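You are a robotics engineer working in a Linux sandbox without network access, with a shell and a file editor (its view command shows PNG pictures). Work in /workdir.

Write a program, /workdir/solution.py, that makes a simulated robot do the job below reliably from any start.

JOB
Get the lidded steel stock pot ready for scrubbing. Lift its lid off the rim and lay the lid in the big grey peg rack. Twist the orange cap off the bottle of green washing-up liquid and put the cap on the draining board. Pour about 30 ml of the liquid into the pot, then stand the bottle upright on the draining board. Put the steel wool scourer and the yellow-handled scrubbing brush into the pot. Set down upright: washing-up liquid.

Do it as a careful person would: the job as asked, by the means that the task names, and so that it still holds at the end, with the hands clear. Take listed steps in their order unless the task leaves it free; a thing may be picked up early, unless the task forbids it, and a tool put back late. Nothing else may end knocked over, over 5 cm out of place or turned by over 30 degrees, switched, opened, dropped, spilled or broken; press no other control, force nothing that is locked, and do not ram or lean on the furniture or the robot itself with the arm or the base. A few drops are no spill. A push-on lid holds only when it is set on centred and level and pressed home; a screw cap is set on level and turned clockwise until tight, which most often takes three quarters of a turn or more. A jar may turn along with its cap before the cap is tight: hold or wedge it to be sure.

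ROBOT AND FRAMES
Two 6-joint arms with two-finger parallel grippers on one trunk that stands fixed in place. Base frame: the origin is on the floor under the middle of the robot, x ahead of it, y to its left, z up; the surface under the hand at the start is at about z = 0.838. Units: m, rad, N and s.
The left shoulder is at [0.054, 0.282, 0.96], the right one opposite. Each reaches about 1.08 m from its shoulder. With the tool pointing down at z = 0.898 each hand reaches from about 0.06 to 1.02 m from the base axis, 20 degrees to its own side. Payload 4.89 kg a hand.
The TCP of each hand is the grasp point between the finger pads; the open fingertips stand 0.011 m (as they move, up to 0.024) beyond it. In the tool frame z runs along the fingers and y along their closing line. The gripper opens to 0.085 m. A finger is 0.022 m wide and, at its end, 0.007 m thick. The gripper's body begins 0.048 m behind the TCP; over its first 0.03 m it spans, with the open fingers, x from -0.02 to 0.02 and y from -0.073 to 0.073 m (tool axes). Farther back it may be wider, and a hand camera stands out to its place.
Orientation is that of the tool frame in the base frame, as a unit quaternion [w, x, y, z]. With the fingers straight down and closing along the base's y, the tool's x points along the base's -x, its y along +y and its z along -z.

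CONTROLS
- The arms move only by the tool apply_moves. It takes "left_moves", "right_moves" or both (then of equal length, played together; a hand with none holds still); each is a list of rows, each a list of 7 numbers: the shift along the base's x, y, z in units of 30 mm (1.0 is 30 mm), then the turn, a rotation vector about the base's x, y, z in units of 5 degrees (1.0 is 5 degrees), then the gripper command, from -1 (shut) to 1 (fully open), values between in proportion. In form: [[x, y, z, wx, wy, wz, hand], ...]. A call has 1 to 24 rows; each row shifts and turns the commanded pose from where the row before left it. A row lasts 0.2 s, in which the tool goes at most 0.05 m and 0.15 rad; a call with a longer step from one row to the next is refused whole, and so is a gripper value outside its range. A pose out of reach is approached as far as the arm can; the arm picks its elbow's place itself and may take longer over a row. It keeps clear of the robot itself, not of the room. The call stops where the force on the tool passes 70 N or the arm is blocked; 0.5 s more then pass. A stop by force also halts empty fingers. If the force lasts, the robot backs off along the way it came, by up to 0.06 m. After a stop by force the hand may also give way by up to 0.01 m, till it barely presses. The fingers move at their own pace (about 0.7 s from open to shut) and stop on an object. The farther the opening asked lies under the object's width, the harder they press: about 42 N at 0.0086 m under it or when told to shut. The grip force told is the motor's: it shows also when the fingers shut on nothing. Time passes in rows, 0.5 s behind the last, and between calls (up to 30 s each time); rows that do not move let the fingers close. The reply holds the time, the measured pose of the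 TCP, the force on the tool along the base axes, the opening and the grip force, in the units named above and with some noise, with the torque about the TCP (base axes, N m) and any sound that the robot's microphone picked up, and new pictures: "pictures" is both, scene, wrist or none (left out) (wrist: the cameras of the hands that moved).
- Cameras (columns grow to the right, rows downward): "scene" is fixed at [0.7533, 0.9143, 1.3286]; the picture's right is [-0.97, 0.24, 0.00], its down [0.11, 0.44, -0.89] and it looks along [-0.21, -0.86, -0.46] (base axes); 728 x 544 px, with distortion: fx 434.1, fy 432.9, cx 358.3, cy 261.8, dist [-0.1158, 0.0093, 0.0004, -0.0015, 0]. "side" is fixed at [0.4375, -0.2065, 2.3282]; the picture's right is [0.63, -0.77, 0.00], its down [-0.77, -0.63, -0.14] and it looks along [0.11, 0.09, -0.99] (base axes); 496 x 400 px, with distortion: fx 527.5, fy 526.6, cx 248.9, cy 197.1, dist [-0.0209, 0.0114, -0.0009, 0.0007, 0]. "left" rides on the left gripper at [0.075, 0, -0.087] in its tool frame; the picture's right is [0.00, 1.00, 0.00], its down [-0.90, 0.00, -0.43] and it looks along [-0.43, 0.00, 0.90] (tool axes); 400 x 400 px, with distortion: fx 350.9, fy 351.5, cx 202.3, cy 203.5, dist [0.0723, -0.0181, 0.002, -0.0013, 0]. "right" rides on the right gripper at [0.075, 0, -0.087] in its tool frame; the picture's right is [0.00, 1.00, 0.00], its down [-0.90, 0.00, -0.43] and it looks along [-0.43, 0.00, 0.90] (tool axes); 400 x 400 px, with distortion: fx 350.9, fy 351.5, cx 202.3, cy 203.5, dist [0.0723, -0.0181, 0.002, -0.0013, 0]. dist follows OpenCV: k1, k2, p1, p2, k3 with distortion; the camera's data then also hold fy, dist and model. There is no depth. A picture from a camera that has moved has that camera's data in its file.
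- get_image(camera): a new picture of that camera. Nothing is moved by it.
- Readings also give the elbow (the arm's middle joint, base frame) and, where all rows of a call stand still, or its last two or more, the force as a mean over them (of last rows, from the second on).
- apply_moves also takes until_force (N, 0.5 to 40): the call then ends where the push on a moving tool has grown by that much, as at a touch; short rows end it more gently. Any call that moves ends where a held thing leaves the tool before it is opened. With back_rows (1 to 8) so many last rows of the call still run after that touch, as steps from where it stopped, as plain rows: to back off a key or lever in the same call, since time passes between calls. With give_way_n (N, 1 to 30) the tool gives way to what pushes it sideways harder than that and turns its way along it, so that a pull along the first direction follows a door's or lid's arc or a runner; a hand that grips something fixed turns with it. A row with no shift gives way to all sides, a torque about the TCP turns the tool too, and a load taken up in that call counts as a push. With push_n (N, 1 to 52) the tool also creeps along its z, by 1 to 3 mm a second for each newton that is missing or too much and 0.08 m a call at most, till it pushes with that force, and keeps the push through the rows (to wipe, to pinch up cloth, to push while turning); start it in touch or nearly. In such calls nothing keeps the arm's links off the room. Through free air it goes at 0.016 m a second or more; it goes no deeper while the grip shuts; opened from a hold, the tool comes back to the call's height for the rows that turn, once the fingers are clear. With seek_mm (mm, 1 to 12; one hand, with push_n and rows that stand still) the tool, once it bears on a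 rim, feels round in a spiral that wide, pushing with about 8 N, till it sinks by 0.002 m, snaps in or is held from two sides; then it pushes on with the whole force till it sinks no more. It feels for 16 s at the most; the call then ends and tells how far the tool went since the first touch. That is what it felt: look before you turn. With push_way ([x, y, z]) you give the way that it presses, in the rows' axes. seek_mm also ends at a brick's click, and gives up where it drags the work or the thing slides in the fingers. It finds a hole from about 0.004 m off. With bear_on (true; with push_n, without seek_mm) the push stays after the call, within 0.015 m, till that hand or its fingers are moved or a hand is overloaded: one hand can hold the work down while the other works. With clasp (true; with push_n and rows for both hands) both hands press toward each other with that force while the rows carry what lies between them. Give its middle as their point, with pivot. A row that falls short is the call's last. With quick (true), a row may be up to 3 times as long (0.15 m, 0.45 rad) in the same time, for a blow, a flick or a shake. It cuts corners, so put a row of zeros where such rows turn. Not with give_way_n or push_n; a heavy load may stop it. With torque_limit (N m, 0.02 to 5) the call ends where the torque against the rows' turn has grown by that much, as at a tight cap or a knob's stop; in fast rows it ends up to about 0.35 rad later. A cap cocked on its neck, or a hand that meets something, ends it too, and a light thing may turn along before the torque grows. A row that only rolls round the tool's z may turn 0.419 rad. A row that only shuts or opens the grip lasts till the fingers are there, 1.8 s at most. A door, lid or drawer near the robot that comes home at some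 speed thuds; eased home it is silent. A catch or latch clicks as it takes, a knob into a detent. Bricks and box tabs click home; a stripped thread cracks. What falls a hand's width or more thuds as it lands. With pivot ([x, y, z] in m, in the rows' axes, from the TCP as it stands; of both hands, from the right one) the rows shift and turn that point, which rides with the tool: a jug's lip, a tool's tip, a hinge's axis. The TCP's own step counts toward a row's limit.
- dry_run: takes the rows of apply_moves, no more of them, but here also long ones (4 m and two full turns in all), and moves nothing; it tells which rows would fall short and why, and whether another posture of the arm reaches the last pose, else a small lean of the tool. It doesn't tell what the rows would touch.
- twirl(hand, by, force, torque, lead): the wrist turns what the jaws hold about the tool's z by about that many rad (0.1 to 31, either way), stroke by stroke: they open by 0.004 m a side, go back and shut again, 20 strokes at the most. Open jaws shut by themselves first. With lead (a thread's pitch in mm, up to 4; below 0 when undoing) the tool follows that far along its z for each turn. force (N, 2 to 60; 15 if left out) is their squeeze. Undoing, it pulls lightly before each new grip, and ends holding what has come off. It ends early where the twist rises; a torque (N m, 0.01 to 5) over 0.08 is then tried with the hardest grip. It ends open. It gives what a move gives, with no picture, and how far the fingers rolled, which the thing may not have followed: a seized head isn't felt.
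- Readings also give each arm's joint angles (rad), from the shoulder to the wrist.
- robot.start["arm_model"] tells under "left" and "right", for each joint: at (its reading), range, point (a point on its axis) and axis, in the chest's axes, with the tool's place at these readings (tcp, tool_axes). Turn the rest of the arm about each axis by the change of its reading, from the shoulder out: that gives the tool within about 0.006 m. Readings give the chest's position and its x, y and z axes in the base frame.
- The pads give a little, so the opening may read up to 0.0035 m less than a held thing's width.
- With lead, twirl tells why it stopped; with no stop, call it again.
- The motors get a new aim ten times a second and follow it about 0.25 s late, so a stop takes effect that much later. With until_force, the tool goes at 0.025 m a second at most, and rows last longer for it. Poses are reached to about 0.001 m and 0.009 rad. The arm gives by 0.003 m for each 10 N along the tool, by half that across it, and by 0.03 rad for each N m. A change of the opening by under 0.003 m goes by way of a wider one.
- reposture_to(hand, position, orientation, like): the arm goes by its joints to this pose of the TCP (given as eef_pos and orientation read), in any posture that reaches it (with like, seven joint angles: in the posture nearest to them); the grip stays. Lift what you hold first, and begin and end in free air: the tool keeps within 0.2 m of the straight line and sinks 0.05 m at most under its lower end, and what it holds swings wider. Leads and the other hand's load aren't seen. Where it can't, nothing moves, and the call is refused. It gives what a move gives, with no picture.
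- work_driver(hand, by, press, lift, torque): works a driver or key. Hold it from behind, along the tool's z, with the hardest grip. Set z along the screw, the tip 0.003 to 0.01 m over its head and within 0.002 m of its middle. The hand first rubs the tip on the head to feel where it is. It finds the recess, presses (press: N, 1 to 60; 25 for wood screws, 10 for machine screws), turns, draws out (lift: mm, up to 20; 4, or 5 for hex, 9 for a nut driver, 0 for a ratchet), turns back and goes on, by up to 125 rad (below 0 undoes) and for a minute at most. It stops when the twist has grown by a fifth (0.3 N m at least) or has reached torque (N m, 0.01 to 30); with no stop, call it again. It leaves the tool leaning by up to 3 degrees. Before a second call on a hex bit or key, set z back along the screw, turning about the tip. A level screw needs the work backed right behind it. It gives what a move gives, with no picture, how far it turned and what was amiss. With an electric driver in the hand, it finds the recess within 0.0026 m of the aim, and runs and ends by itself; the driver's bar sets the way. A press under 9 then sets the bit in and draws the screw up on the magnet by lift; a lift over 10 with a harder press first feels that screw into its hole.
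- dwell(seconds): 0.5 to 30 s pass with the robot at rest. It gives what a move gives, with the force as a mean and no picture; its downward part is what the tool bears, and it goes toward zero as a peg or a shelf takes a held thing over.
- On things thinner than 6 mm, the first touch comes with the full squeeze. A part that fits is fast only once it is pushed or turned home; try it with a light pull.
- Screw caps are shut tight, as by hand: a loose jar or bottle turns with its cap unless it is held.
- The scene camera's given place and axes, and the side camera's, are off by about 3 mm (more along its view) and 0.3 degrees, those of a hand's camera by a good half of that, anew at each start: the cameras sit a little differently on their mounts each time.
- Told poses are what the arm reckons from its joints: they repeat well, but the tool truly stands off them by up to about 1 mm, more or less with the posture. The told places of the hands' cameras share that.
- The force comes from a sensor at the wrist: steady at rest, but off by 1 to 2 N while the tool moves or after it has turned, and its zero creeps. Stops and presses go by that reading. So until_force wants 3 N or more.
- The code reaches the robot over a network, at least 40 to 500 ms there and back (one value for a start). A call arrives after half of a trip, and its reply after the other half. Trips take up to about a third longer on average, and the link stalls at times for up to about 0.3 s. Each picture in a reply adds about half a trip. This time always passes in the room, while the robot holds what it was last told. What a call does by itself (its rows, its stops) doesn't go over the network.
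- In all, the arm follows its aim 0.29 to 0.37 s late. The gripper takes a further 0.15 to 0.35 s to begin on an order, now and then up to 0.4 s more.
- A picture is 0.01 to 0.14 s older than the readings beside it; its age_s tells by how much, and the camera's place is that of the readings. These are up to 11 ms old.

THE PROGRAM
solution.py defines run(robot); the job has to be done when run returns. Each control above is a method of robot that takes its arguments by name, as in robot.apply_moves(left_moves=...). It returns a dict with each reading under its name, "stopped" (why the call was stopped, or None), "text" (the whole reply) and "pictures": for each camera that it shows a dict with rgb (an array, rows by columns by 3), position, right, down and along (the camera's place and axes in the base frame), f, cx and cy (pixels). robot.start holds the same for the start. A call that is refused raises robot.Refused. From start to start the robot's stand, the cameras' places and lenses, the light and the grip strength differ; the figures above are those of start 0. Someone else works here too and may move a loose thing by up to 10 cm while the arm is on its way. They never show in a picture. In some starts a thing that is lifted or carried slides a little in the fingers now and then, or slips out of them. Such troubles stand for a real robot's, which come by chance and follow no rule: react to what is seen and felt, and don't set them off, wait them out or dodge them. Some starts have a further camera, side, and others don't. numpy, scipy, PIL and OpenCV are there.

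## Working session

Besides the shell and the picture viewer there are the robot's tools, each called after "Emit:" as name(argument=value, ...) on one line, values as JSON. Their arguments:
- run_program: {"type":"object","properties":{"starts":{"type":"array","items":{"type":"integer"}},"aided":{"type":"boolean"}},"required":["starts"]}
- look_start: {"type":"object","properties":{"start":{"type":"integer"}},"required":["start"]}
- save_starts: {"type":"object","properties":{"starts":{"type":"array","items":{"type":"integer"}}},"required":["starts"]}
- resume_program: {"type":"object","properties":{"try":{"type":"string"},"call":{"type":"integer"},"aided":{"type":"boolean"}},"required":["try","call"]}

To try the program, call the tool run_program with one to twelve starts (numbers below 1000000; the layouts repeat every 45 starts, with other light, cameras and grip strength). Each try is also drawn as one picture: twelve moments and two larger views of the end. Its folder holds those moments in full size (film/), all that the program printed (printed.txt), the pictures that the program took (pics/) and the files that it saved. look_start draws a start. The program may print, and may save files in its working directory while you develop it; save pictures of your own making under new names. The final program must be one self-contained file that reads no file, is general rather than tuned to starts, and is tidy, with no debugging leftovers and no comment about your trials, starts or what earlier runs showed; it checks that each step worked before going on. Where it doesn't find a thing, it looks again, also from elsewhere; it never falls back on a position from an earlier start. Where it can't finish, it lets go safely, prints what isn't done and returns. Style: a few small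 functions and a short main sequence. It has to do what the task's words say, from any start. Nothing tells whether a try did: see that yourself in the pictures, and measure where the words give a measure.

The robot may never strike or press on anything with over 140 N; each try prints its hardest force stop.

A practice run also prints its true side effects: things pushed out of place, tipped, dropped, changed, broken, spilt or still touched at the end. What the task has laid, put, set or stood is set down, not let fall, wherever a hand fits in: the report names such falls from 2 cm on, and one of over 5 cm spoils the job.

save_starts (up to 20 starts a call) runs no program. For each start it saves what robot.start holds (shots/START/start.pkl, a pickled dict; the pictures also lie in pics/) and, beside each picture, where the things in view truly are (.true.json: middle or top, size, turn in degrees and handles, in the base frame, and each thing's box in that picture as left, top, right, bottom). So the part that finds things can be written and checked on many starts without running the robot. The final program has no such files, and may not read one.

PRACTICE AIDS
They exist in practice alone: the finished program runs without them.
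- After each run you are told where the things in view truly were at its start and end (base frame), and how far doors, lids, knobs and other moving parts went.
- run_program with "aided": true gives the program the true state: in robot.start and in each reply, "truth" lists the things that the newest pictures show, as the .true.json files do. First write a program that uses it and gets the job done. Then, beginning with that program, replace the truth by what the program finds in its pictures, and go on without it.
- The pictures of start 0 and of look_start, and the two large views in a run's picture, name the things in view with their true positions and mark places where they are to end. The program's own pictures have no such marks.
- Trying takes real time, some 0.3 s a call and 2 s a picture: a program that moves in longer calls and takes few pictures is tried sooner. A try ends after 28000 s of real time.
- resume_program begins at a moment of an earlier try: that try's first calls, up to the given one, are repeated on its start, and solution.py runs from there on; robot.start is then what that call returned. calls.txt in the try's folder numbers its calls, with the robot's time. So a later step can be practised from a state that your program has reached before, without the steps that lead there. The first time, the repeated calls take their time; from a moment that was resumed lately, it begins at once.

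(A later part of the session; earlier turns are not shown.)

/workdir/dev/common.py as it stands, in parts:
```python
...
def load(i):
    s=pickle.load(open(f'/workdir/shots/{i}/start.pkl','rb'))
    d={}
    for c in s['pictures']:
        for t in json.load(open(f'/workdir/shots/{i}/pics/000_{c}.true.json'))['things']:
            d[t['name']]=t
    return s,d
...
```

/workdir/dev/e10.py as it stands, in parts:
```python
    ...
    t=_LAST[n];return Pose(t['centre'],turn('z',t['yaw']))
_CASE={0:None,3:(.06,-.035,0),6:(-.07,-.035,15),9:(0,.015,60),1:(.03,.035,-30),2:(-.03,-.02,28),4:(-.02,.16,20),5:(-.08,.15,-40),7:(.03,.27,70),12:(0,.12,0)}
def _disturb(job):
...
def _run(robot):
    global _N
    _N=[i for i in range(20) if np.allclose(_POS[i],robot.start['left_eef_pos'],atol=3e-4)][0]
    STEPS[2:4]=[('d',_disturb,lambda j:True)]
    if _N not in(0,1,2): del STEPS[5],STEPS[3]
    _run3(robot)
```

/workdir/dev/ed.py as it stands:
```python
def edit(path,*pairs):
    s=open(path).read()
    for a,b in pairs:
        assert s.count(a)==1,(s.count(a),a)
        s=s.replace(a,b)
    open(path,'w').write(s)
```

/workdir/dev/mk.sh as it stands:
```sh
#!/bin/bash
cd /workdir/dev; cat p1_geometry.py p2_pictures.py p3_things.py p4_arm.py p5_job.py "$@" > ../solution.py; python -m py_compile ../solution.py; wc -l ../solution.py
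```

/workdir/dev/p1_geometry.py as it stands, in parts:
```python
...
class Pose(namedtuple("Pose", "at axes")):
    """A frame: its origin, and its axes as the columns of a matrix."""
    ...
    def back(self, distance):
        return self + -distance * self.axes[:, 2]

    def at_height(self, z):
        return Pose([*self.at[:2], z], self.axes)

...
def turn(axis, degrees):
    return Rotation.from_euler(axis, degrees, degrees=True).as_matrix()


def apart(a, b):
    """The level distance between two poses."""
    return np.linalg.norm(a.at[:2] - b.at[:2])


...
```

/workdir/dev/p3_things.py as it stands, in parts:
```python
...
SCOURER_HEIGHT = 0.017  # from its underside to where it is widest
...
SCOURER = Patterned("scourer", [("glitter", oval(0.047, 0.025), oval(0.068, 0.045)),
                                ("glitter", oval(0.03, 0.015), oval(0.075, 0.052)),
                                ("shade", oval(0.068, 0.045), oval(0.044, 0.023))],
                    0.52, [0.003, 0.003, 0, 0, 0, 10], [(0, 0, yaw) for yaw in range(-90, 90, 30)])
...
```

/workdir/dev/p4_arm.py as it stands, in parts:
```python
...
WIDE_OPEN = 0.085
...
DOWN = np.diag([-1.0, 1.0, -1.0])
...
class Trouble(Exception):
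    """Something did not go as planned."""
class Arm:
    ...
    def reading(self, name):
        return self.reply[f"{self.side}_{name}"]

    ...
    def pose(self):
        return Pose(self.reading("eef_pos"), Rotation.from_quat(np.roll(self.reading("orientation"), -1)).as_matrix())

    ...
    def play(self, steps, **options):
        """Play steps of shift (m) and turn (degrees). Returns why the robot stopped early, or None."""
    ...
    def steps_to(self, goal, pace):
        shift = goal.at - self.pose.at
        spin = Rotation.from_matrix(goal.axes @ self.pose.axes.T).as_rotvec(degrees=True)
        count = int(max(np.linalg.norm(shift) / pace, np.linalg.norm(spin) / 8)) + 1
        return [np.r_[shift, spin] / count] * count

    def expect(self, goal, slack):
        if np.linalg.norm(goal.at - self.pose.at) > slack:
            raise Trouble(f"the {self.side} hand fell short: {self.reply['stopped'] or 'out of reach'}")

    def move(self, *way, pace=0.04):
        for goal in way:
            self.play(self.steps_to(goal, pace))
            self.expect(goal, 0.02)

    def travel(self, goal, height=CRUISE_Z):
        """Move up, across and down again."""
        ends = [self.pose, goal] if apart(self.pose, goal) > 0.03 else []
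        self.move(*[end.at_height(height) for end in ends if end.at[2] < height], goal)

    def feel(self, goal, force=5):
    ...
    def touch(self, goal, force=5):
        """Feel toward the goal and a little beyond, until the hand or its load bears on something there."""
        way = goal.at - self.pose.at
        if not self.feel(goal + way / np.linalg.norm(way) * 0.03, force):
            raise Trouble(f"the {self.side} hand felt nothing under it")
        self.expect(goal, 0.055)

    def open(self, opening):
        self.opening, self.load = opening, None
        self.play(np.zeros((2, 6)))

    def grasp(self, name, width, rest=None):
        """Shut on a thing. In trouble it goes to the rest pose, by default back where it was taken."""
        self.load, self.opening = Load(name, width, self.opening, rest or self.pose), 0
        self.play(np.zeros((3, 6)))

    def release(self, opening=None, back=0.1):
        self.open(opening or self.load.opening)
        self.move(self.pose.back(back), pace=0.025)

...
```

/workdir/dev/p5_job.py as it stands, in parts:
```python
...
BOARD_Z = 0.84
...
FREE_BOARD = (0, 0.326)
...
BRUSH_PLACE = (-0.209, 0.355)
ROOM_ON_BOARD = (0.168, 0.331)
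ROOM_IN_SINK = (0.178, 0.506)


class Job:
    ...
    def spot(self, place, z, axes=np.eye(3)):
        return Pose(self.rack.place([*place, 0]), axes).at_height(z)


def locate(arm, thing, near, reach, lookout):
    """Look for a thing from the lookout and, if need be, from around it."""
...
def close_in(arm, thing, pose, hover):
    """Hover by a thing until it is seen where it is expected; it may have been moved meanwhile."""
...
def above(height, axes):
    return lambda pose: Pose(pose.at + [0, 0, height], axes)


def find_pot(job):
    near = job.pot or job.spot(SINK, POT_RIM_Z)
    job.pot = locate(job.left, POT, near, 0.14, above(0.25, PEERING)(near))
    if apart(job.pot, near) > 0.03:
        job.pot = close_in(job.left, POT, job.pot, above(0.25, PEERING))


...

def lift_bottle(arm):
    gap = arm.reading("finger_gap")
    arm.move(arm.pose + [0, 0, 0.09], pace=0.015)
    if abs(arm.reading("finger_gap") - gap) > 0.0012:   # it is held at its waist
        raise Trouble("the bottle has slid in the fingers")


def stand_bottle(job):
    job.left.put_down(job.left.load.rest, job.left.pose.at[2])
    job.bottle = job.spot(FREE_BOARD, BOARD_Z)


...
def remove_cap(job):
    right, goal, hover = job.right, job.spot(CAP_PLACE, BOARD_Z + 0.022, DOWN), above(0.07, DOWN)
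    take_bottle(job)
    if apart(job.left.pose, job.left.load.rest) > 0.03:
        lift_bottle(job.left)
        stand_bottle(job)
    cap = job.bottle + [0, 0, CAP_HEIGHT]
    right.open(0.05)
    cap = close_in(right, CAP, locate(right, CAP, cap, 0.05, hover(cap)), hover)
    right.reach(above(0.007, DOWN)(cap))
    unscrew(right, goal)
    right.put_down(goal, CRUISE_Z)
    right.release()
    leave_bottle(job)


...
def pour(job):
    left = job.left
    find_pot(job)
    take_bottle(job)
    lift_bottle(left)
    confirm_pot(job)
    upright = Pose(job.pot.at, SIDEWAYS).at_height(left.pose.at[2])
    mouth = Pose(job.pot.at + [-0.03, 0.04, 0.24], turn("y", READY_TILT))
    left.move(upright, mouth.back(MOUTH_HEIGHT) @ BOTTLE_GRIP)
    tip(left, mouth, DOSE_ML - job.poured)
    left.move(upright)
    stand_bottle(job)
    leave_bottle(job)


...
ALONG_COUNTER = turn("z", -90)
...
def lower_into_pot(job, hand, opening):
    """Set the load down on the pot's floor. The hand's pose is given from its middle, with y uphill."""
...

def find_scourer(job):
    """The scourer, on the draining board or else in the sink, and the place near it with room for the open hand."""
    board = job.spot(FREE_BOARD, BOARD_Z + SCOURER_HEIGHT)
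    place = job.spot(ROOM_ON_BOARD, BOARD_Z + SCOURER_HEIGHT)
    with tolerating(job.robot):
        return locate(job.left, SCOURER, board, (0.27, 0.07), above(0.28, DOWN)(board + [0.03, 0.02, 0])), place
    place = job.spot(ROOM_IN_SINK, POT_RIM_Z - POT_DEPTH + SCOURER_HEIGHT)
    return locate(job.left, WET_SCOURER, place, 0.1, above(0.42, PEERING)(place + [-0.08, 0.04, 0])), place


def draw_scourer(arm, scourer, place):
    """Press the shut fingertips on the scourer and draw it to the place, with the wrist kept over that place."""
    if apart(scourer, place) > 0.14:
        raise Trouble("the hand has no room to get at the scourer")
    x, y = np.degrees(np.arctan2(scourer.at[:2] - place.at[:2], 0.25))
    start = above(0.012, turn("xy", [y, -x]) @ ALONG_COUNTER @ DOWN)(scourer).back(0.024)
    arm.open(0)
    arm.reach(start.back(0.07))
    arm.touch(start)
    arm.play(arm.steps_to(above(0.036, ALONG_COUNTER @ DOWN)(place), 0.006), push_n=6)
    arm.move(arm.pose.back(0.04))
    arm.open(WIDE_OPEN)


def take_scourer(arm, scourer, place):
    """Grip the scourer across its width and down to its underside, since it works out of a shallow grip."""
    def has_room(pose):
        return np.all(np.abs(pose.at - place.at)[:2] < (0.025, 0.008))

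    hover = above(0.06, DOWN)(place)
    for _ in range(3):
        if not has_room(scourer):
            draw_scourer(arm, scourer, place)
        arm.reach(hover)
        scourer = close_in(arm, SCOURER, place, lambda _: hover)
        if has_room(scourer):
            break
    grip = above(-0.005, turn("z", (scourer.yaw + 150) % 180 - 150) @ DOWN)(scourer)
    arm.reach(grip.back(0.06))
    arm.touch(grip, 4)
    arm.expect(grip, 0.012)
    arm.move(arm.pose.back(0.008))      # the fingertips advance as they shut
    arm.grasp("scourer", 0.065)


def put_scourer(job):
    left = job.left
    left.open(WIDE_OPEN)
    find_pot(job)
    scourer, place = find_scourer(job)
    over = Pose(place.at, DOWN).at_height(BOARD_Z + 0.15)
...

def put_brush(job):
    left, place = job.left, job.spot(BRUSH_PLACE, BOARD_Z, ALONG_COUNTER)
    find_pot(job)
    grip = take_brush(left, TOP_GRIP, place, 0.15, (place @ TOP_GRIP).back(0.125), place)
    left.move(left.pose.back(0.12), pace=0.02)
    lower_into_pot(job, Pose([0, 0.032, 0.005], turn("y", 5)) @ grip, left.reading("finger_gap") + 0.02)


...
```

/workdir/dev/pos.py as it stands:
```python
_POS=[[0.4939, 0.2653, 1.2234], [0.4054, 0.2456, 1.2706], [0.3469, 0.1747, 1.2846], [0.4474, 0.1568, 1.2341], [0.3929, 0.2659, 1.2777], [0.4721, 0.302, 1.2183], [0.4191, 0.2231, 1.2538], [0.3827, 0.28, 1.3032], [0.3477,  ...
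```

```bash
cd /workdir && for s in 9 12 5; do echo == $s; dev/lg 019_start$s put_scourer end | grep -v 'FIND scourer MISS' | cut -c1-140 | awk '/TROUBLE the left/{n++} {print} n>=2{exit}' | tail -n $([ $s = 9 ] && echo 22 || echo 24); done; dev/lg 019_start4 _disturb put_scourer | cut -c1-150 | sed -n 5,14p
```

```text
== 9
[46 83.7] ===== put_scourer real 116
[47 85.8] mv l [0.7998, 0.1106, 0.9909] F [0.8, -6.9, -3.0] gap 0.0852  
[48 87.2] mv l [0.8003, 0.1103, 1.1305] F [0.6, -6.3, -4.0] gap 0.0852  
[49 89.3] mv l [0.6201, 0.3218, 1.1299] F [1.0, -5.9, -3.7] gap 0.0852  
[50 90.8] mv l [0.6219, 0.3218, 0.9955] F [0.5, -5.3, -2.9] gap 0.0852  
[51 90.8] FIND open pot ok 0.83 [0.5995 0.3164 0.746 ] yaw -0.1 tilt 3.1
[52 95.2] mv l [0.6222, 0.3218, 1.1298] F [1.3, -5.5, -3.3] gap 0.0852  
[53 98.4] mv l [0.6661, 0.0288, 1.1366] F [0.4, -6.8, -2.8] gap 0.0852  
[54 98.4] FIND scourer ok 0.77 [0.7945 0.0249 0.857 ] yaw 49.6 tilt 0.0
[55 102.1] mv l [0.8033, 0.1083, 1.1] F [0.5, -6.2, -3.2] gap 0.0852  
[56 103.3] mv l [0.804, 0.1094, 0.9904] F [0.6, -6.5, -3.1] gap 0.0852  
[57 104.6] mv l [0.8044, 0.0102, 0.9901] F [-0.1, -6.0, -2.3] gap 0.0852  
[58 106.7] mv l [0.8046, 0.0105, 0.9899] F [0.5, -5.9, -3.2] gap 0.0  
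[59 109.3] mv l [0.8011, 0.0159, 0.9721] F [-0.3, 4.5, 1.9] gap 0.0 STOP  10 (left hand): TOUCH
[59 109.3] TROUBLE the left hand fell short:  10 (left hand): TOUCH
[60 110.8] dwell l [0.8011, 0.0159, 0.972] F [-0.1, 4.5, 1.8] gap 0.0  
[61 111.7] mv r [0.3196, -0.3298, 1.1995] F [0.3, -0.6, -0.6] gap 0.0852  
[62 113.3] dwell l [0.8011, 0.0159, 0.972] F [-0.5, 4.0, 1.7] gap 0.0  
[63 118.0] mv l [0.8031, 0.0155, 1.045] F [-0.4, 0.0, -0.1] gap 0.0  
[64 118.9] mv l [0.8017, 0.016, 1.0537] F [-1.0, 0.6, 0.0] gap 0.0  
[64 118.9] TROUBLE the left hand fell short: out of reach
== 12
[84 160.0] mv l [0.5991, 0.3146, 1.0013] F [1.1, 0.8, -0.5] gap 0.0851  
[85 160.0] FIND open pot ok 0.80 [0.5977 0.3121 0.7519] yaw -0.0 tilt 3.2
[86 164.3] mv l [0.5986, 0.3143, 1.1298] F [0.6, 1.1, -1.0] gap 0.0851  
[87 166.8] mv l [0.6602, 0.0348, 1.1369] F [-0.3, 0.4, -0.1] gap 0.0851  
[89 169.6] mv l [0.5804, 0.0351, 1.1566] F [0.0, 0.1, -0.1] gap 0.0851  
[91 172.5] mv l [0.7195, 0.0846, 1.1581] F [0.0, -0.3, -0.1] gap 0.0851  
[93 175.7] mv l [0.6301, -0.0154, 1.1758] F [0.1, 0.5, -0.6] gap 0.0851  
[94 175.7] TROUBLE the scourer is not to be seen
[95 179.7] mv l [0.7284, 0.2356, 1.1313] F [1.0, -0.1, -0.9] gap 0.0851  
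[96 181.2] mv l [0.7269, 0.2345, 0.9967] F [0.8, 0.6, -0.1] gap 0.0851  
[97 181.2] FIND scourer ok 0.68 [0.7997 0.1995 0.577 ] yaw -9.0 tilt 0.0
[98 183.5] mv l [0.7278, 0.2345, 1.0997] F [0.8, 0.3, -0.9] gap 0.0851  
[99 184.8] mv l [0.8075, 0.2951, 1.1006] F [-0.4, 0.2, -0.4] gap 0.0851  
[100 186.2] mv l [0.8074, 0.2943, 0.9896] F [0.2, 0.2, 0.2] gap 0.0851  
[101 187.5] mv l [0.8084, 0.1947, 0.9896] F [-0.1, -0.2, -0.4] gap 0.0851  
[102 193.0] mv l [0.8084, 0.1952, 0.8935] F [-0.3, -0.1, 0.6] gap 0.0851  
[103 198.6] mv l [0.8085, 0.195, 0.7972] F [0.0, 0.0, -0.1] gap 0.0851  
[104 204.1] mv l [0.8083, 0.1952, 0.7017] F [0.3, -0.1, -0.2] gap 0.0851  
[105 208.2] mv l [0.8084, 0.1952, 0.6336] F [-0.1, -0.2, 0.1] gap 0.0851  
[106 209.1] mv l [0.8077, 0.1945, 0.6367] F [-0.1, 0.1, 0.2] gap 0.0851  
[107 209.1] FIND scourer ok 0.60 [0.7968 0.1972 0.577 ] yaw -16.0 tilt 0.0
[108 212.3] mv l [0.7968, 0.1973, 0.6321] F [0.9, -0.9, -0.4] gap 0.0851  
[109 217.6] mv l [0.8079, 0.1958, 0.588] F [-0.3, -0.3, -0.5] gap 0.0851 STOP  20 (left hand): the arm was blocked (forearm on something out
[109 217.6] TROUBLE the left hand fell short:  20 (left hand): the arm was blocked (forearm on something outside)
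== 5
[84 181.2] mv l [0.8078, 0.241, 0.6362] F [0.8, -1.1, 0.5] gap 0.0852  
[85 181.2] FIND scourer ok 0.76 [0.8379 0.2698 0.577 ] yaw -77.8 tilt 0.0
[86 185.0] mv l [0.8078, 0.241, 0.6361] F [1.4, -1.2, 0.6] gap 0.0  
[87 188.8] mv l [0.8271, 0.259, 0.6822] F [-0.9, 1.2, -0.5] gap 0.0  
[88 194.5]   TRUE steel wool scourer [0.854, 0.283, 0.566] 87.0 163
[88 194.5] mv l [0.836, 0.2673, 0.5997] F [-0.7, 0.2, 0.9] gap 0.0 STOP  24 (left hand): TOUCH
[89 196.9]   TRUE steel wool scourer [0.855, 0.285, 0.564] 86.0 169
[89 196.9] mv l [0.8087, 0.2418, 0.5964] F [-0.9, 0.0, 0.1] gap 0.0  
[90 198.3] mv l [0.8088, 0.2418, 0.6359] F [-1.1, 0.2, 0.0] gap 0.0  
[91 200.7] mv l [0.8087, 0.2418, 0.6367] F [-1.0, -0.2, 0.1] gap 0.0852  
[92 204.0] mv l [0.8074, 0.2407, 0.6361] F [1.6, -1.8, 0.4] gap 0.0852  
[93 205.2] mv l [0.8082, 0.2412, 0.6373] F [1.3, -1.8, 0.4] gap 0.0852  
[94 205.2] FIND scourer ok 0.67 [0.842  0.2715 0.577 ] yaw -81.3 tilt 0.0
[95 208.2] mv l [0.8072, 0.2408, 0.6372] F [1.0, -1.3, -0.1] gap 0.0852  
[96 208.2] FIND scourer ok 0.67 [0.8412 0.2704 0.577 ] yaw -73.3 tilt 0.0
[97 213.3] mv l [0.8352, 0.2663, 0.6332] F [-3.6, 2.6, 1.8] gap 0.0848 STOP  12 (left hand): TOUCH
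[98 214.7] mv l [0.8351, 0.2663, 0.6304] F [-0.9, -0.1, 0.0] gap 0.0848 STOP  3 (left hand): TOUCH
[98 214.7] TROUBLE the left hand fell short:  3 (left hand): TOUCH
[99 216.5] dwell l [0.8349, 0.2665, 0.6306] F [-0.2, 0.1, -0.8] gap 0.0848  
[100 217.7] mv r [0.3205, -0.3302, 1.2] F [0.1, -0.9, 0.0] gap 0.0852  
[101 219.6] dwell l [0.8349, 0.2664, 0.6306] F [-0.4, 0.1, -0.2] gap 0.0848  
[102 225.1] mv l [0.835, 0.2666, 0.7201] F [-1.1, 0.0, -1.5] gap 0.0848  
[103 228.0] mv l [0.8266, 0.263, 1.0111] F [-0.2, 0.4, -1.4] gap 0.0801 STOP  11 (left hand): the force on the tool passed its limit at 80 N
[103 228.0] TROUBLE the left hand fell short:  11 (left hand): the force on the tool passed its limit at 80 N (the readings are from after t
[31 49.7] mv l [0.7998, 0.1101, 0.9894] F [0.4, -0.4, -0.5] gap 0.0851  
[32 51.0]   TRUE steel wool scourer [0.755, 0.096, 0.854] 4.0 0
[32 51.0] mv l [0.8002, 0.115, 0.9088] F [-0.3, 0.2, 0.0] gap 0.0851  
[33 54.4]   TRUE steel wool scourer [0.73, 0.088, 0.854] 5.0 0
[33 54.4] mv l [0.7998, 0.1149, 0.8579] F [0.9, 0.6, -0.1] gap 0.0851  
[34 58.1] mv l [0.8005, 0.1141, 0.8632] F [0.8, -2.1, 10.2] gap 0.0  
[34 58.1] TROUBLE the s is not in the fingers
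[35 59.7] dwell l [0.8005, 0.1141, 0.8632] F [0.7, -2.3, 10.6] gap 0.0  
[36 60.6] mv r [0.3199, -0.3304, 1.2004] F [-0.2, -0.4, 0.0] gap 0.0851  
[37 62.2] dwell l [0.8005, 0.1141, 0.8632] F [1.0, -2.0, 10.3] gap 0.0  
```

View /workdir/runs/019_start12/film.png

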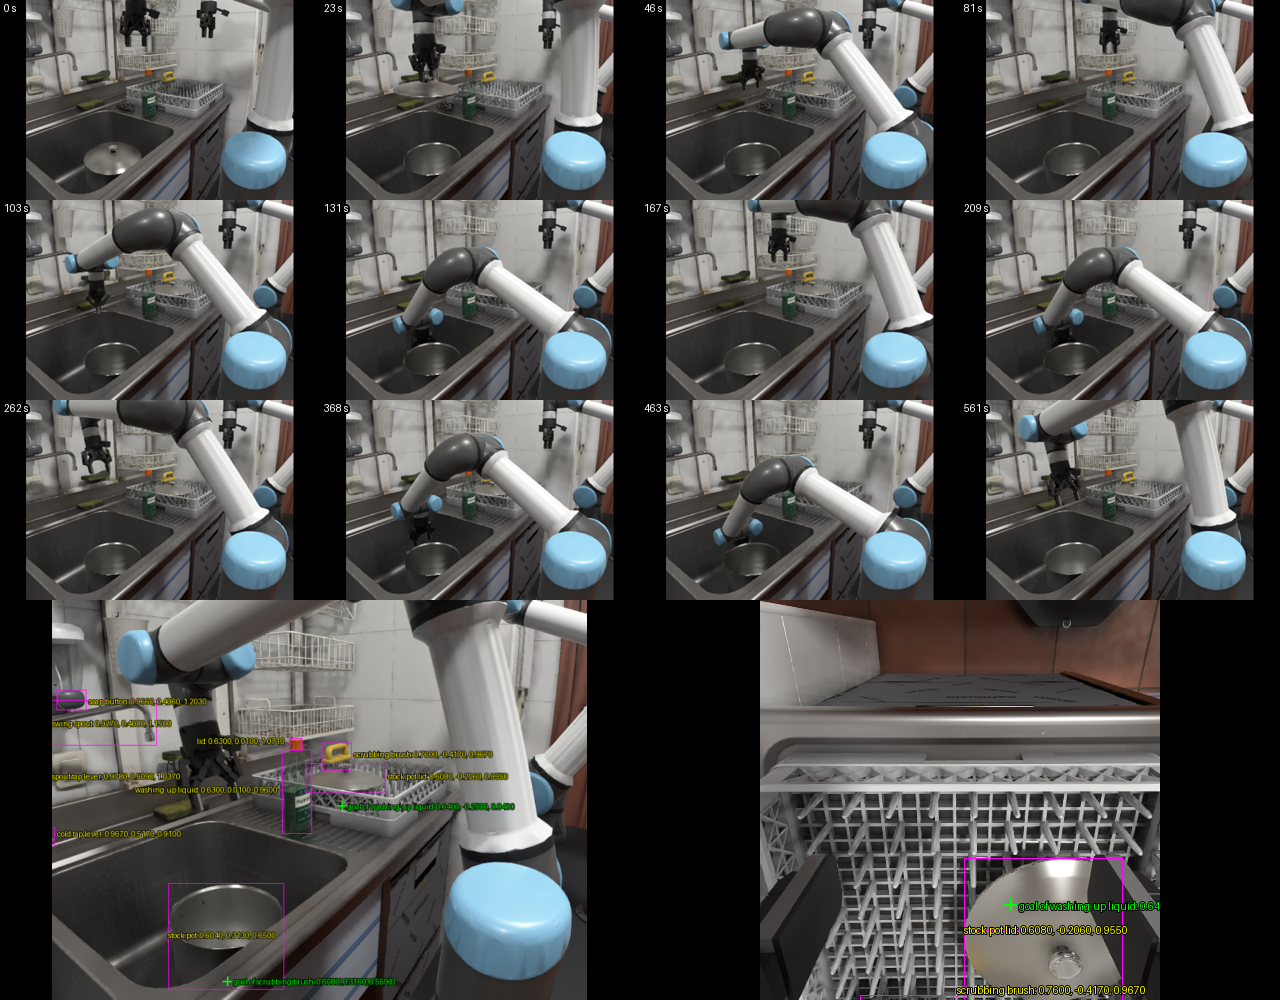

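```bash
cd /workdir && grep -n 'TRUE stock pot \|STOP' runs/019_start12/log.txt | sed 's/stopped in row//; s/the force on the tool changed by as much as was asked.*/TOUCH/' | cut -c1-150 | tail -12; for r in 013_start8 014_start8 013_start13 014_start13; do echo $r; grep 'mv l \[0.[78][0-9]*, 0.[0-9]*, 0.[56]' runs/$r/log.txt | cut -c1-160 | head -5; done
```

```text
39:[21 34.0] mv l [0.6073, -0.2073, 0.9952] F [-0.2, 0.1, -1.0] gap 0.0403 STOP  4 (left hand): TOUCH
40:[22 35.7]   TRUE stock pot lid [0.608, -0.206, 0.955] -90.0 0
92:[65 120.5] mv l [0.7983, 0.2539, 0.6032] F [0.2, -0.4, 1.3] gap 0.0 STOP  22 (left hand): TOUCH
97:[69 129.5] mv l [0.8081, 0.1954, 0.638] F [-2.2, 3.1, 1.3] gap 0.0851 STOP  12 (left hand): TOUCH
101:[73 138.8] mv l [0.813, 0.2, 0.589] F [-0.3, -0.2, -0.1] gap 0.0851 STOP  20 (left hand): the arm was blocked (forearm on something outside); the 
139:[109 217.6] mv l [0.8079, 0.1958, 0.588] F [-0.3, -0.3, -0.5] gap 0.0851 STOP  20 (left hand): the arm was blocked (forearm on something outside);
179:[147 298.4]   TRUE stock pot [0.603, 0.316, 0.65] 2.0 3
180:[147 298.4] mv l [0.8141, 0.197, 0.588] F [0.2, 0.0, -0.9] gap 0.0851 STOP  20 (left hand): the arm was blocked (forearm on something outside); th
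220:[185 383.1] mv l [0.8018, 0.1984, 0.6668] F [1.7, -3.1, -1.2] gap 0.0 STOP  10 (left hand): TOUCH
258:[221 462.6] mv l [0.8135, 0.2016, 0.5879] F [-0.9, 0.0, 0.0] gap 0.0851 STOP  20 (left hand): the arm was blocked (forearm on something outside); 
296:[257 542.2]   TRUE stock pot [0.604, 0.314, 0.65] 4.0 3
297:[257 542.2] mv l [0.8131, 0.201, 0.5882] F [0.0, 0.9, -0.2] gap 0.0851 STOP  20 (left hand): the arm was blocked (forearm on something outside); t
013_start8
014_start8
013_start13
014_start13
```

```bash
cd /workdir/dev && for s in 0 1 2 3 4 6; do ./lg 019_start$s put_scourer 'put_brush\|== end' | grep 'mv l.*gap 0.0[56]' | sed 's/.*gap //; s/ .*//' | tr '\n' ' '; ./lg 019_start$s put_scourer 'put_brush\|== end' | grep 'FIND scourer' | sed 's/.*scourer //; s/ tilt.*//; s/ 0.857 //' | tr '\n' ';'; echo; done
python3 - <<'E'
from ed import edit
edit('p4_arm.py',('''    def move(self, *way, pace=0.04):
        for goal in way:
            self.play(self.steps_to(goal, pace))
            self.expect(goal, 0.02)
''','''    def move(self, *way, pace=0.04, slack=0.02):
        for goal in way:
            stopped = self.play(self.steps_to(goal, pace))
            self.expect(goal, 0 if stopped else slack)
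'''),('''        """Move up, across and down again."""
        ends = [self.pose, goal] if apart(self.pose, goal) > 0.03 else []
        self.move(*[end.at_height(height) for end in ends if end.at[2] < height], goal)
''','''        """Move up, across and down again; far out, no higher than the arm reaches."""
        ends = [self.pose, goal] if apart(self.pose, goal) > 0.03 else []
        self.move(*[end.at_height(height) for end in ends if end.at[2] < height], slack=0.15)
        self.move(goal)
'''),('''    def release(self''','''    def lift(self, height):
        gap = self.reading("finger_gap")
        self.move(self.pose + [0, 0, height], pace=0.015)
        if abs(self.reading("finger_gap") - gap) > 0.0012:
            raise Trouble(f"the {self.load.name} has slid in the fingers")

    def release(self'''))
s=open('p5_job.py').read()
a=s.index('def find_scourer'); b=s.index('def put_brush')
s=s[:a]+'''def draw_scourer(arm, scourer, place):
    """Press the shut fingertips on the scourer and draw it to the place, with the wrist kept over that place."""
    x, y = np.degrees(np.arctan2(scourer.at[:2] - place.at[:2], 0.25))
    start = above(0.012, turn("xy", [y, -x]) @ ALONG_COUNTER @ DOWN)(scourer).back(0.024)
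    arm.open(0)
    arm.move(start.back(0.07))
    arm.touch(start)
    arm.play(arm.steps_to(above(0.036, ALONG_COUNTER @ DOWN)(place), 0.006), push_n=6)
    arm.move(arm.pose.back(0.04))
    arm.open(WIDE_OPEN)


def make_room_for_scourer(arm, place):
    """See to it that the scourer lies where the open hand fits between rack, bottle and sink. Returns its pose."""
    for _ in range(4):
        scourer = locate(arm, SCOURER, place, (0.11, 0.07), above(0.15, DOWN)(place), 0.3)
        if apart(scourer, place) < 0.025:
            scourer = close_in(arm, SCOURER, scourer, lambda _: above(0.05, DOWN)(place))
        if np.all(np.abs(scourer.at - place.at)[:2] < (0.025, 0.008)):
            return scourer
        draw_scourer(arm, scourer, place)
    raise Trouble("the hand has no room around the scourer")


def take_scourer(arm, scourer):
    """Grip the scourer across its width and down to its underside, since it works out of a shallow grip."""
    grip = above(-0.005, turn("z", (scourer.yaw + 150) % 180 - 150) @ DOWN)(scourer)
    arm.move(grip.back(0.055))
    arm.touch(grip, 4)
    arm.expect(grip, 0.012)
    arm.move(arm.pose.back(0.008))      # the fingertips advance as they shut
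    arm.grasp("scourer", 0.065)


def put_scourer(job):
    left, place = job.left, job.spot(SCOURER_PLACE, BOARD_Z + SCOURER_HEIGHT)
    over_sink = above(0.135, DOWN)(place + [0, 0.1, 0])
    left.open(WIDE_OPEN)
    find_pot(job)
    left.move(over_sink)
    take_scourer(left, make_room_for_scourer(left, place))
    left.lift(0.13)
    left.move(over_sink, pace=0.025)
    lower_into_pot(job, Pose([0.012, -0.042, 0.024], turn("x", -12) @ turn("y", 5) @ DOWN), 0.077)


'''+s[b:]
open('/tmp/p5_draft.py','w').write(s)
E
```

```text
0.0662 0.0662 0.0662 0.0662 0.0659 0.0659 0.0659 0.0659 ok 0.86 [0.8017 0.0115] yaw 4.8;ok 0.76 [0.805 0.011 0.857] yaw 1.8;ok 0.73 [0.7923 0.0142] yaw 11.7;ok 0.79 [0.576  0.2757 0.5817] yaw -75.6;
0.0655 0.0655 0.0655 0.0644 0.0644 0.0644 0.0644 0.0644 ok 0.79 [0.8241 0.1392] yaw -23.7;ok 0.75 [0.8001 0.1203] yaw -26.9;ok 0.82 [0.566  0.3892 0.5805] yaw -78.8;
0.0656 0.0656 0.0656 0.0656 0.0656 0.0656 0.0656 0.0656 ok 0.82 [0.7793 0.0415] yaw 60.4;ok 0.77 [0.7895 0.0664] yaw 22.9;ok 0.84 [0.5697 0.3278 0.5827] yaw -48.6;
0.0657 0.0657 0.0647 0.0647 0.0647 0.0647 0.0647 0.0647 ok 0.80 [ 0.8471 -0.0209 ] yaw -12.2;ok 0.80 [0.8066 0.0197] yaw 5.0;ok 0.73 [0.5691 0.2679 0.5797] yaw -64.9;
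0.0653 0.0653 0.0653 0.064 0.064 0.064 0.064 0.064 ok 0.61 [0.7685 0.0902] yaw 60.1;ok 0.87 [0.7429 0.0952] yaw 7.7;ok 0.86 [0.743  0.0956] yaw 8.2;ok 0.78 [0.7993 0.116 ] yaw 7.7;ok 0.84 [0.5686 0.3824 0.5765] yaw -55.5;
0.0652 0.0652 0.0652 0.0652 0.0652 0.0652 0.0652 0.0652 MISS 0.50 [ 0.7559 -0.0285 ] yaw 73.9;ok 0.55 [ 0.7347 -0.0314 ] yaw -85.2;ok 0.77 [0.7936 0.0237] yaw 21.7;ok 0.80 [0.585  0.2822 0.5774] yaw -70.4;
```

```bash
cd /workdir/dev && cp /tmp/p5_draft.py p5_job.py && python3 - <<'E'
from ed import edit
s=open('p5_job.py').read()
a=s.index('def make_room_for_scourer'); b=s.index('def take_scourer')
s=s[:a]+'''def approach_scourer(arm, scourer, place):
    """Come down over a place where the open hand has room, and see that the scourer lies there. Returns its pose."""
    for height in (0.135, 0.07, 0.05):
        scourer = close_in(arm, SCOURER, scourer, lambda _: above(height, DOWN)(place))
        if np.any(np.abs(scourer.at - place.at)[:2] > (0.025, 0.008)):
            draw_scourer(arm, scourer, place)
            scourer = Pose(place.at, scourer.axes)
    return scourer


'''+s[b:]
a=s.index('def lift_bottle'); b=s.index('def stand_bottle')
s=s[:a]+s[b:]
open('p5_job.py','w').write(s)
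edit('p5_job.py',('''    left, place = job.left, job.spot(SCOURER_PLACE, BOARD_Z + SCOURER_HEIGHT)
    over_sink = above(0.135, DOWN)(place + [0, 0.1, 0])
    left.open(WIDE_OPEN)
    find_pot(job)
    left.move(over_sink)
    take_scourer(left, make_room_for_scourer(left, place))
''','''    board, place = (job.spot(spot, BOARD_Z + SCOURER_HEIGHT) for spot in (FREE_BOARD, GRIPPING_PLACE))
    left, over_sink = job.left, above(0.135, DOWN)(place + [0, 0.1, 0])
    left.open(WIDE_OPEN)
    find_pot(job)
    scourer = locate(left, SCOURER, board, (0.27, 0.07), above(0.28, DOWN)(board + [0.03, 0.06, 0]))
    left.travel(over_sink, 1.1)
    take_scourer(left, approach_scourer(left, scourer, place))
'''),('''ROOM_ON_BOARD = (0.168, 0.331)
ROOM_IN_SINK = (0.178, 0.506)
''','''GRIPPING_PLACE = (0.168, 0.331)
'''),("lift_bottle(job.left)","job.left.lift(0.09)"),("lift_bottle(left)","left.lift(0.09)"),("    left.move(left.pose.back(0.12), pace=0.02)\n","    left.lift(0.12)\n"))
edit('e10.py',("_CASE={0:None,3:(.06,-.035,0),6:(-.07,-.035,15),9:(0,.015,60),1:(.03,.035,-30),2:(-.03,-.02,28),4:(-.02,.16,20),5:(-.08,.15,-40),7:(.03,.27,70),12:(0,.12,0)}",
"_CASE={4:None,3:(.09,-.03,-15),6:(-.075,-.038,0),9:(0,.015,60),12:(.05,-.015,40),5:(-.06,.045,-60)}"),("_N not in(0,1,2)","1"))
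E
./mk.sh wrap.py pos.py e10.py
```

```text
890 ../solution.py
```

Emit:
run_program(starts=[3,4,5,6,9,12], aided=true)

```text
start 3: the program ran to its end; ended at 209 s after 88 calls; force stops 0; side effects: none; picture: runs/020_start3/film.png
truly, at the start (base frame, m): stock pot lid middle [0.596, 0.313, 0.768], turned -90.0 degrees; grey peg rack top [0.634, -0.316, 0.852], turned -90.0 degrees; washing-up liquid middle [0.63, 0.01, 0.96], turned -90.0 degrees; stock pot middle [0.604, 0.317, 0.65], turned 0.0 degrees; draining board top [0.64, -0.25, 0.84], turned -90.0 degrees; steel wool scourer middle [0.8, 0.01, 0.854], turned 0.0 degrees; scrubbing brush middle [0.76, -0.417, 0.967], turned -90.0 degrees; lid middle [0.63, 0.01, 1.071], turned -90.0 degrees
truly, at the end (base frame, m): stock pot lid middle [0.607, -0.211, 0.955], turned -90.0 degrees; grey peg rack top [0.634, -0.316, 0.852], turned -90.0 degrees; washing-up liquid middle [0.63, 0.01, 0.96], turned -90.0 degrees; stock pot middle [0.604, 0.317, 0.65], turned 0.0 degrees; draining board top [0.64, -0.25, 0.84], turned -90.0 degrees; steel wool scourer middle [0.578, 0.283, 0.571], turned -57.0 degrees; stock pot top [0.609, 0.32, 0.559], turned 0.0 degrees; scrubbing brush middle [0.76, -0.417, 0.967], turned -90.0 degrees; lid middle [0.63, 0.01, 1.071], turned -90.0 degrees; swing spout middle [0.927, 0.408, 1.15], turned to 0.0 degrees (shut 0.0, open 125.0); spout tap lever middle [0.978, 0.509, 1.037], turned to 0.0 degrees (shut 0.0, open 100.0); soap button middle [0.966, 0.406, 1.203], slid to -0.0 (shut 0.0, open 0.012); cold tap lever middle [0.967, 0.517, 0.91], turned to 100.0 degrees (shut 0.0, open 100.0)
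truly, parts that move: swing spout turns from 0 (shut) to 125 (open) degrees: 0 at the start, 0 to 0 on the way, 0 at the end; dishwasher drain key slides from 0 (shut) to 2 (open) mm: -0 at the start, -0 to -0 on the way, -0 at the end; dishwasher cycle key slides from 0 (shut) to 2 (open) mm: -0 at the start, -0 to -0 on the way, -0 at the end; soap button slides from 0 (shut) to 12 (open) mm: -0 at the start, -0 to -0 on the way, -0 at the end; spout tap lever turns from 0 (shut) to 100 (open) degrees: 0 at the start, 0 to 0 on the way, 0 at the end; cold tap lever turns from 0 (shut) to 100 (open) degrees: 100 at the start, 100 to 100 on the way, 100 at the end; dishwasher power key slides from 0 (shut) to 2 (open) mm: -0 at the start, -0 to -0 on the way, -0 at the end; sink lamp switch turns from -5 (shut) to 5 (open) degrees: 5 at the start, 5 to 5 on the way, 5 at the end
The pot is ready for scrubbing.

start 4: the program ran to its end; ended at 109 s after 61 calls; force stops 0; side effects: none; picture: runs/020_start4/film.png
truly, at the start (base frame, m): stock pot lid middle [0.596, 0.413, 0.768], turned -90.0 degrees; grey peg rack top [0.634, -0.216, 0.852], turned -90.0 degrees; washing-up liquid middle [0.63, 0.11, 0.96], turned -90.0 degrees; stock pot middle [0.604, 0.417, 0.65], turned 0.0 degrees; draining board top [0.64, -0.15, 0.84], turned -90.0 degrees; steel wool scourer middle [0.8, 0.11, 0.854], turned 0.0 degrees; scrubbing brush middle [0.76, -0.317, 0.967], turned -90.0 degrees; lid middle [0.63, 0.11, 1.071], turned -90.0 degrees
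truly, at the end (base frame, m): stock pot lid middle [0.612, -0.112, 0.955], turned -90.0 degrees; grey peg rack top [0.634, -0.216, 0.852], turned -90.0 degrees; washing-up liquid middle [0.63, 0.11, 0.96], turned -90.0 degrees; stock pot middle [0.604, 0.417, 0.65], turned 0.0 degrees; draining board top [0.64, -0.15, 0.84], turned -90.0 degrees; steel wool scourer middle [0.577, 0.385, 0.571], turned -69.0 degrees; stock pot top [0.609, 0.419, 0.559], turned 0.0 degrees; scrubbing brush middle [0.76, -0.317, 0.967], turned -90.0 degrees; lid middle [0.63, 0.11, 1.071], turned -90.0 degrees; swing spout middle [0.927, 0.508, 1.15], turned to 0.0 degrees (shut 0.0, open 125.0); spout tap lever middle [0.978, 0.609, 1.037], turned to 0.0 degrees (shut 0.0, open 100.0); cold tap lever middle [0.967, 0.617, 0.91], turned to 100.0 degrees (shut 0.0, open 100.0); soap button middle [0.966, 0.506, 1.203], slid to -0.0 (shut 0.0, open 0.012); worn yellow sponge middle [0.982, 0.226, 0.862]
truly, parts that move: swing spout turns from 0 (shut) to 125 (open) degrees: 0 at the start, 0 to 0 on the way, 0 at the end; soap button slides from 0 (shut) to 12 (open) mm: -0 at the start, -0 to -0 on the way, -0 at the end; spout tap lever turns from 0 (shut) to 100 (open) degrees: 0 at the start, 0 to 0 on the way, 0 at the end; cold tap lever turns from 0 (shut) to 100 (open) degrees: 100 at the start, 100 to 100 on the way, 100 at the end; sink lamp switch turns from -5 (shut) to 5 (open) degrees: 5 at the start, 5 to 5 on the way, 5 at the end
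The pot is ready for scrubbing.

start 5: the program ran to its end; ended at 196 s after 88 calls; force stops 0; side effects: none; picture: runs/020_start5/film.png
truly, at the start (base frame, m): stock pot lid middle [0.596, 0.363, 0.768], turned -90.0 degrees; grey peg rack top [0.634, -0.266, 0.852], turned -90.0 degrees; washing-up liquid middle [0.63, 0.06, 0.96], turned -90.0 degrees; stock pot middle [0.604, 0.367, 0.65], turned 0.0 degrees; draining board top [0.64, -0.2, 0.84], turned -90.0 degrees; steel wool scourer middle [0.8, 0.06, 0.854], turned 0.0 degrees; scrubbing brush middle [0.76, -0.367, 0.967], turned -90.0 degrees; lid middle [0.63, 0.06, 1.071], turned -90.0 degrees
truly, at the end (base frame, m): stock pot lid middle [0.608, -0.163, 0.955], turned -90.0 degrees; grey peg rack top [0.634, -0.266, 0.852], turned -90.0 degrees; washing-up liquid middle [0.63, 0.06, 0.96], turned -90.0 degrees; stock pot middle [0.604, 0.367, 0.65], turned 0.0 degrees; draining board top [0.64, -0.2, 0.84], turned -90.0 degrees; steel wool scourer middle [0.57, 0.345, 0.571], turned -66.0 degrees; stock pot top [0.609, 0.369, 0.559], turned 0.0 degrees; scrubbing brush middle [0.76, -0.367, 0.967], turned -90.0 degrees; lid middle [0.63, 0.06, 1.071], turned -90.0 degrees; swing spout middle [0.927, 0.458, 1.15], turned to 0.0 degrees (shut 0.0, open 125.0); spout tap lever middle [0.978, 0.559, 1.037], turned to 0.0 degrees (shut 0.0, open 100.0); cold tap lever middle [0.967, 0.567, 0.91], turned to 100.0 degrees (shut 0.0, open 100.0); soap button middle [0.966, 0.456, 1.203], slid to -0.0 (shut 0.0, open 0.012); worn yellow sponge middle [0.982, 0.176, 0.862]
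truly, parts that move: swing spout turns from 0 (shut) to 125 (open) degrees: 0 at the start, 0 to 0 on the way, 0 at the end; soap button slides from 0 (shut) to 12 (open) mm: -0 at the start, -0 to -0 on the way, -0 at the end; spout tap lever turns from 0 (shut) to 100 (open) degrees: 0 at the start, 0 to 0 on the way, 0 at the end; cold tap lever turns from 0 (shut) to 100 (open) degrees: 100 at the start, 100 to 100 on the way, 100 at the end; sink lamp switch turns from -5 (shut) to 5 (open) degrees: 5 at the start, 5 to 5 on the way, 5 at the end; soap dispenser lid turns from 0 (shut) to 80 (open) degrees: -0 at the start, -0 to -0 on the way, -0 at the end
The pot is ready for scrubbing.

start 6: the program ran to its end; ended at 192 s after 94 calls; force stops 0; side effects: none; picture: runs/020_start6/film.png
truly, at the start (base frame, m): stock pot lid middle [0.596, 0.313, 0.768], turned -90.0 degrees; grey peg rack top [0.634, -0.316, 0.852], turned -90.0 degrees; washing-up liquid middle [0.63, 0.01, 0.96], turned -90.0 degrees; stock pot middle [0.604, 0.317, 0.65], turned 0.0 degrees; draining board top [0.64, -0.25, 0.84], turned -90.0 degrees; steel wool scourer middle [0.8, 0.01, 0.854], turned 0.0 degrees; scrubbing brush middle [0.76, -0.417, 0.967], turned -90.0 degrees; lid middle [0.63, 0.01, 1.071], turned -90.0 degrees
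truly, at the end (base frame, m): stock pot lid middle [0.605, -0.212, 0.955], turned -90.0 degrees; washing-up liquid middle [0.63, 0.01, 0.96], turned -90.0 degrees; stock pot middle [0.604, 0.317, 0.65], turned 0.0 degrees; draining board top [0.64, -0.25, 0.84], turned -90.0 degrees; steel wool scourer middle [0.575, 0.29, 0.571], turned -56.0 degrees; stock pot top [0.609, 0.319, 0.559], turned 0.0 degrees; scrubbing brush middle [0.76, -0.417, 0.967], turned -90.0 degrees; lid middle [0.63, 0.01, 1.071], turned -90.0 degrees; swing spout middle [0.927, 0.408, 1.15], turned to 0.0 degrees (shut 0.0, open 125.0); spout tap lever middle [0.978, 0.509, 1.037], turned to 0.0 degrees (shut 0.0, open 100.0); cold tap lever middle [0.967, 0.517, 0.91], turned to 100.0 degrees (shut 0.0, open 100.0); soap button middle [0.966, 0.406, 1.203], slid to -0.0 (shut 0.0, open 0.012); worn yellow sponge middle [0.982, 0.126, 0.862]
truly, parts that move: swing spout turns from 0 (shut) to 125 (open) degrees: 0 at the start, 0 to 0 on the way, 0 at the end; soap button slides from 0 (shut) to 12 (open) mm: -0 at the start, -0 to -0 on the way, -0 at the end; spout tap lever turns from 0 (shut) to 100 (open) degrees: 0 at the start, 0 to 0 on the way, 0 at the end; cold tap lever turns from 0 (shut) to 100 (open) degrees: 100 at the start, 100 to 100 on the way, 100 at the end; sink lamp switch turns from -5 (shut) to 5 (open) degrees: 5 at the start, 5 to 5 on the way, 5 at the end; soap dispenser lid turns from 0 (shut) to 80 (open) degrees: -0 at the start, -0 to -0 on the way, -0 at the end
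The pot is ready for scrubbing.

start 9: the program ran to its end; ended at 167 s after 87 calls; force stops 0; side effects: none; picture: runs/020_start9/film.png
truly, at the start (base frame, m): stock pot lid middle [0.596, 0.313, 0.768], turned -90.0 degrees; grey peg rack top [0.634, -0.316, 0.852], turned -90.0 degrees; washing-up liquid middle [0.63, 0.01, 0.96], turned -90.0 degrees; stock pot middle [0.604, 0.317, 0.65], turned 0.0 degrees; draining board top [0.64, -0.25, 0.84], turned -90.0 degrees; steel wool scourer middle [0.8, 0.01, 0.854], turned 0.0 degrees; scrubbing brush middle [0.76, -0.417, 0.967], turned -90.0 degrees; lid middle [0.63, 0.01, 1.071], turned -90.0 degrees
truly, at the end (base frame, m): stock pot lid middle [0.61, -0.214, 0.955], turned -90.0 degrees; grey peg rack top [0.634, -0.316, 0.852], turned -90.0 degrees; washing-up liquid middle [0.63, 0.01, 0.96], turned -90.0 degrees; stock pot middle [0.604, 0.317, 0.65], turned 0.0 degrees; draining board top [0.64, -0.25, 0.84], turned -90.0 degrees; steel wool scourer middle [0.573, 0.288, 0.571], turned -49.0 degrees; stock pot top [0.609, 0.32, 0.559], turned 0.0 degrees; scrubbing brush middle [0.76, -0.417, 0.967], turned -90.0 degrees; lid middle [0.63, 0.01, 1.071], turned -90.0 degrees; swing spout middle [0.927, 0.408, 1.15], turned to 0.0 degrees (shut 0.0, open 125.0); spout tap lever middle [0.978, 0.509, 1.037], turned to 0.0 degrees (shut 0.0, open 100.0); cold tap lever middle [0.967, 0.517, 0.91], turned to 100.0 degrees (shut 0.0, open 100.0); soap button middle [0.966, 0.406, 1.203], slid to -0.0 (shut 0.0, open 0.012); worn yellow sponge middle [0.982, 0.126, 0.862]
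truly, parts that move: swing spout turns from 0 (shut) to 125 (open) degrees: 0 at the start, 0 to 0 on the way, 0 at the end; soap button slides from 0 (shut) to 12 (open) mm: -0 at the start, -0 to -0 on the way, -0 at the end; spout tap lever turns from 0 (shut) to 100 (open) degrees: 0 at the start, 0 to 0 on the way, 0 at the end; cold tap lever turns from 0 (shut) to 100 (open) degrees: 100 at the start, 100 to 100 on the way, 100 at the end; sink lamp switch turns from -5 (shut) to 5 (open) degrees: 5 at the start, 5 to 5 on the way, 5 at the end; soap dispenser lid turns from 0 (shut) to 80 (open) degrees: -0 at the start, -0 to -0 on the way, -0 at the end
The pot is ready for scrubbing.

start 12: the program ran to its end; ended at 173 s after 88 calls; force stops 0; side effects: none; picture: runs/020_start12/film.png
truly, at the start (base frame, m): stock pot lid middle [0.596, 0.313, 0.768], turned -90.0 degrees; grey peg rack top [0.634, -0.316, 0.852], turned -90.0 degrees; washing-up liquid middle [0.63, 0.01, 0.96], turned -90.0 degrees; stock pot middle [0.604, 0.317, 0.65], turned 0.0 degrees; draining board top [0.64, -0.25, 0.84], turned -90.0 degrees; steel wool scourer middle [0.8, 0.01, 0.854], turned 0.0 degrees; scrubbing brush middle [0.76, -0.417, 0.967], turned -90.0 degrees; lid middle [0.63, 0.01, 1.071], turned -90.0 degrees
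truly, at the end (base frame, m): stock pot lid middle [0.609, -0.213, 0.955], turned -90.0 degrees; washing-up liquid middle [0.63, 0.01, 0.96], turned -90.0 degrees; stock pot middle [0.604, 0.317, 0.65], turned 0.0 degrees; draining board top [0.64, -0.25, 0.84], turned -90.0 degrees; steel wool scourer middle [0.576, 0.282, 0.571], turned 122.0 degrees; stock pot top [0.609, 0.319, 0.559], turned 0.0 degrees; scrubbing brush middle [0.76, -0.417, 0.967], turned -90.0 degrees; lid middle [0.63, 0.01, 1.071], turned -90.0 degrees; swing spout middle [0.927, 0.408, 1.15], turned to 0.0 degrees (shut 0.0, open 125.0); spout tap lever middle [0.978, 0.509, 1.037], turned to 0.0 degrees (shut 0.0, open 100.0); soap button middle [0.966, 0.406, 1.203], slid to -0.0 (shut 0.0, open 0.012); cold tap lever middle [0.967, 0.517, 0.91], turned to 100.0 degrees (shut 0.0, open 100.0)
truly, parts that move: swing spout turns from 0 (shut) to 125 (open) degrees: 0 at the start, 0 to 0 on the way, 0 at the end; soap button slides from 0 (shut) to 12 (open) mm: -0 at the start, -0 to -0 on the way, -0 at the end; spout tap lever turns from 0 (shut) to 100 (open) degrees: 0 at the start, 0 to 0 on the way, 0 at the end; cold tap lever turns from 0 (shut) to 100 (open) degrees: 100 at the start, 100 to 100 on the way, 100 at the end; sink lamp switch turns from -5 (shut) to 5 (open) degrees: 5 at the start, 5 to 5 on the way, 5 at the end; soap dispenser lid turns from 0 (shut) to 80 (open) degrees: -0 at the start, -0 to -0 on the way, -0 at the end
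The pot is ready for scrubbing.
```

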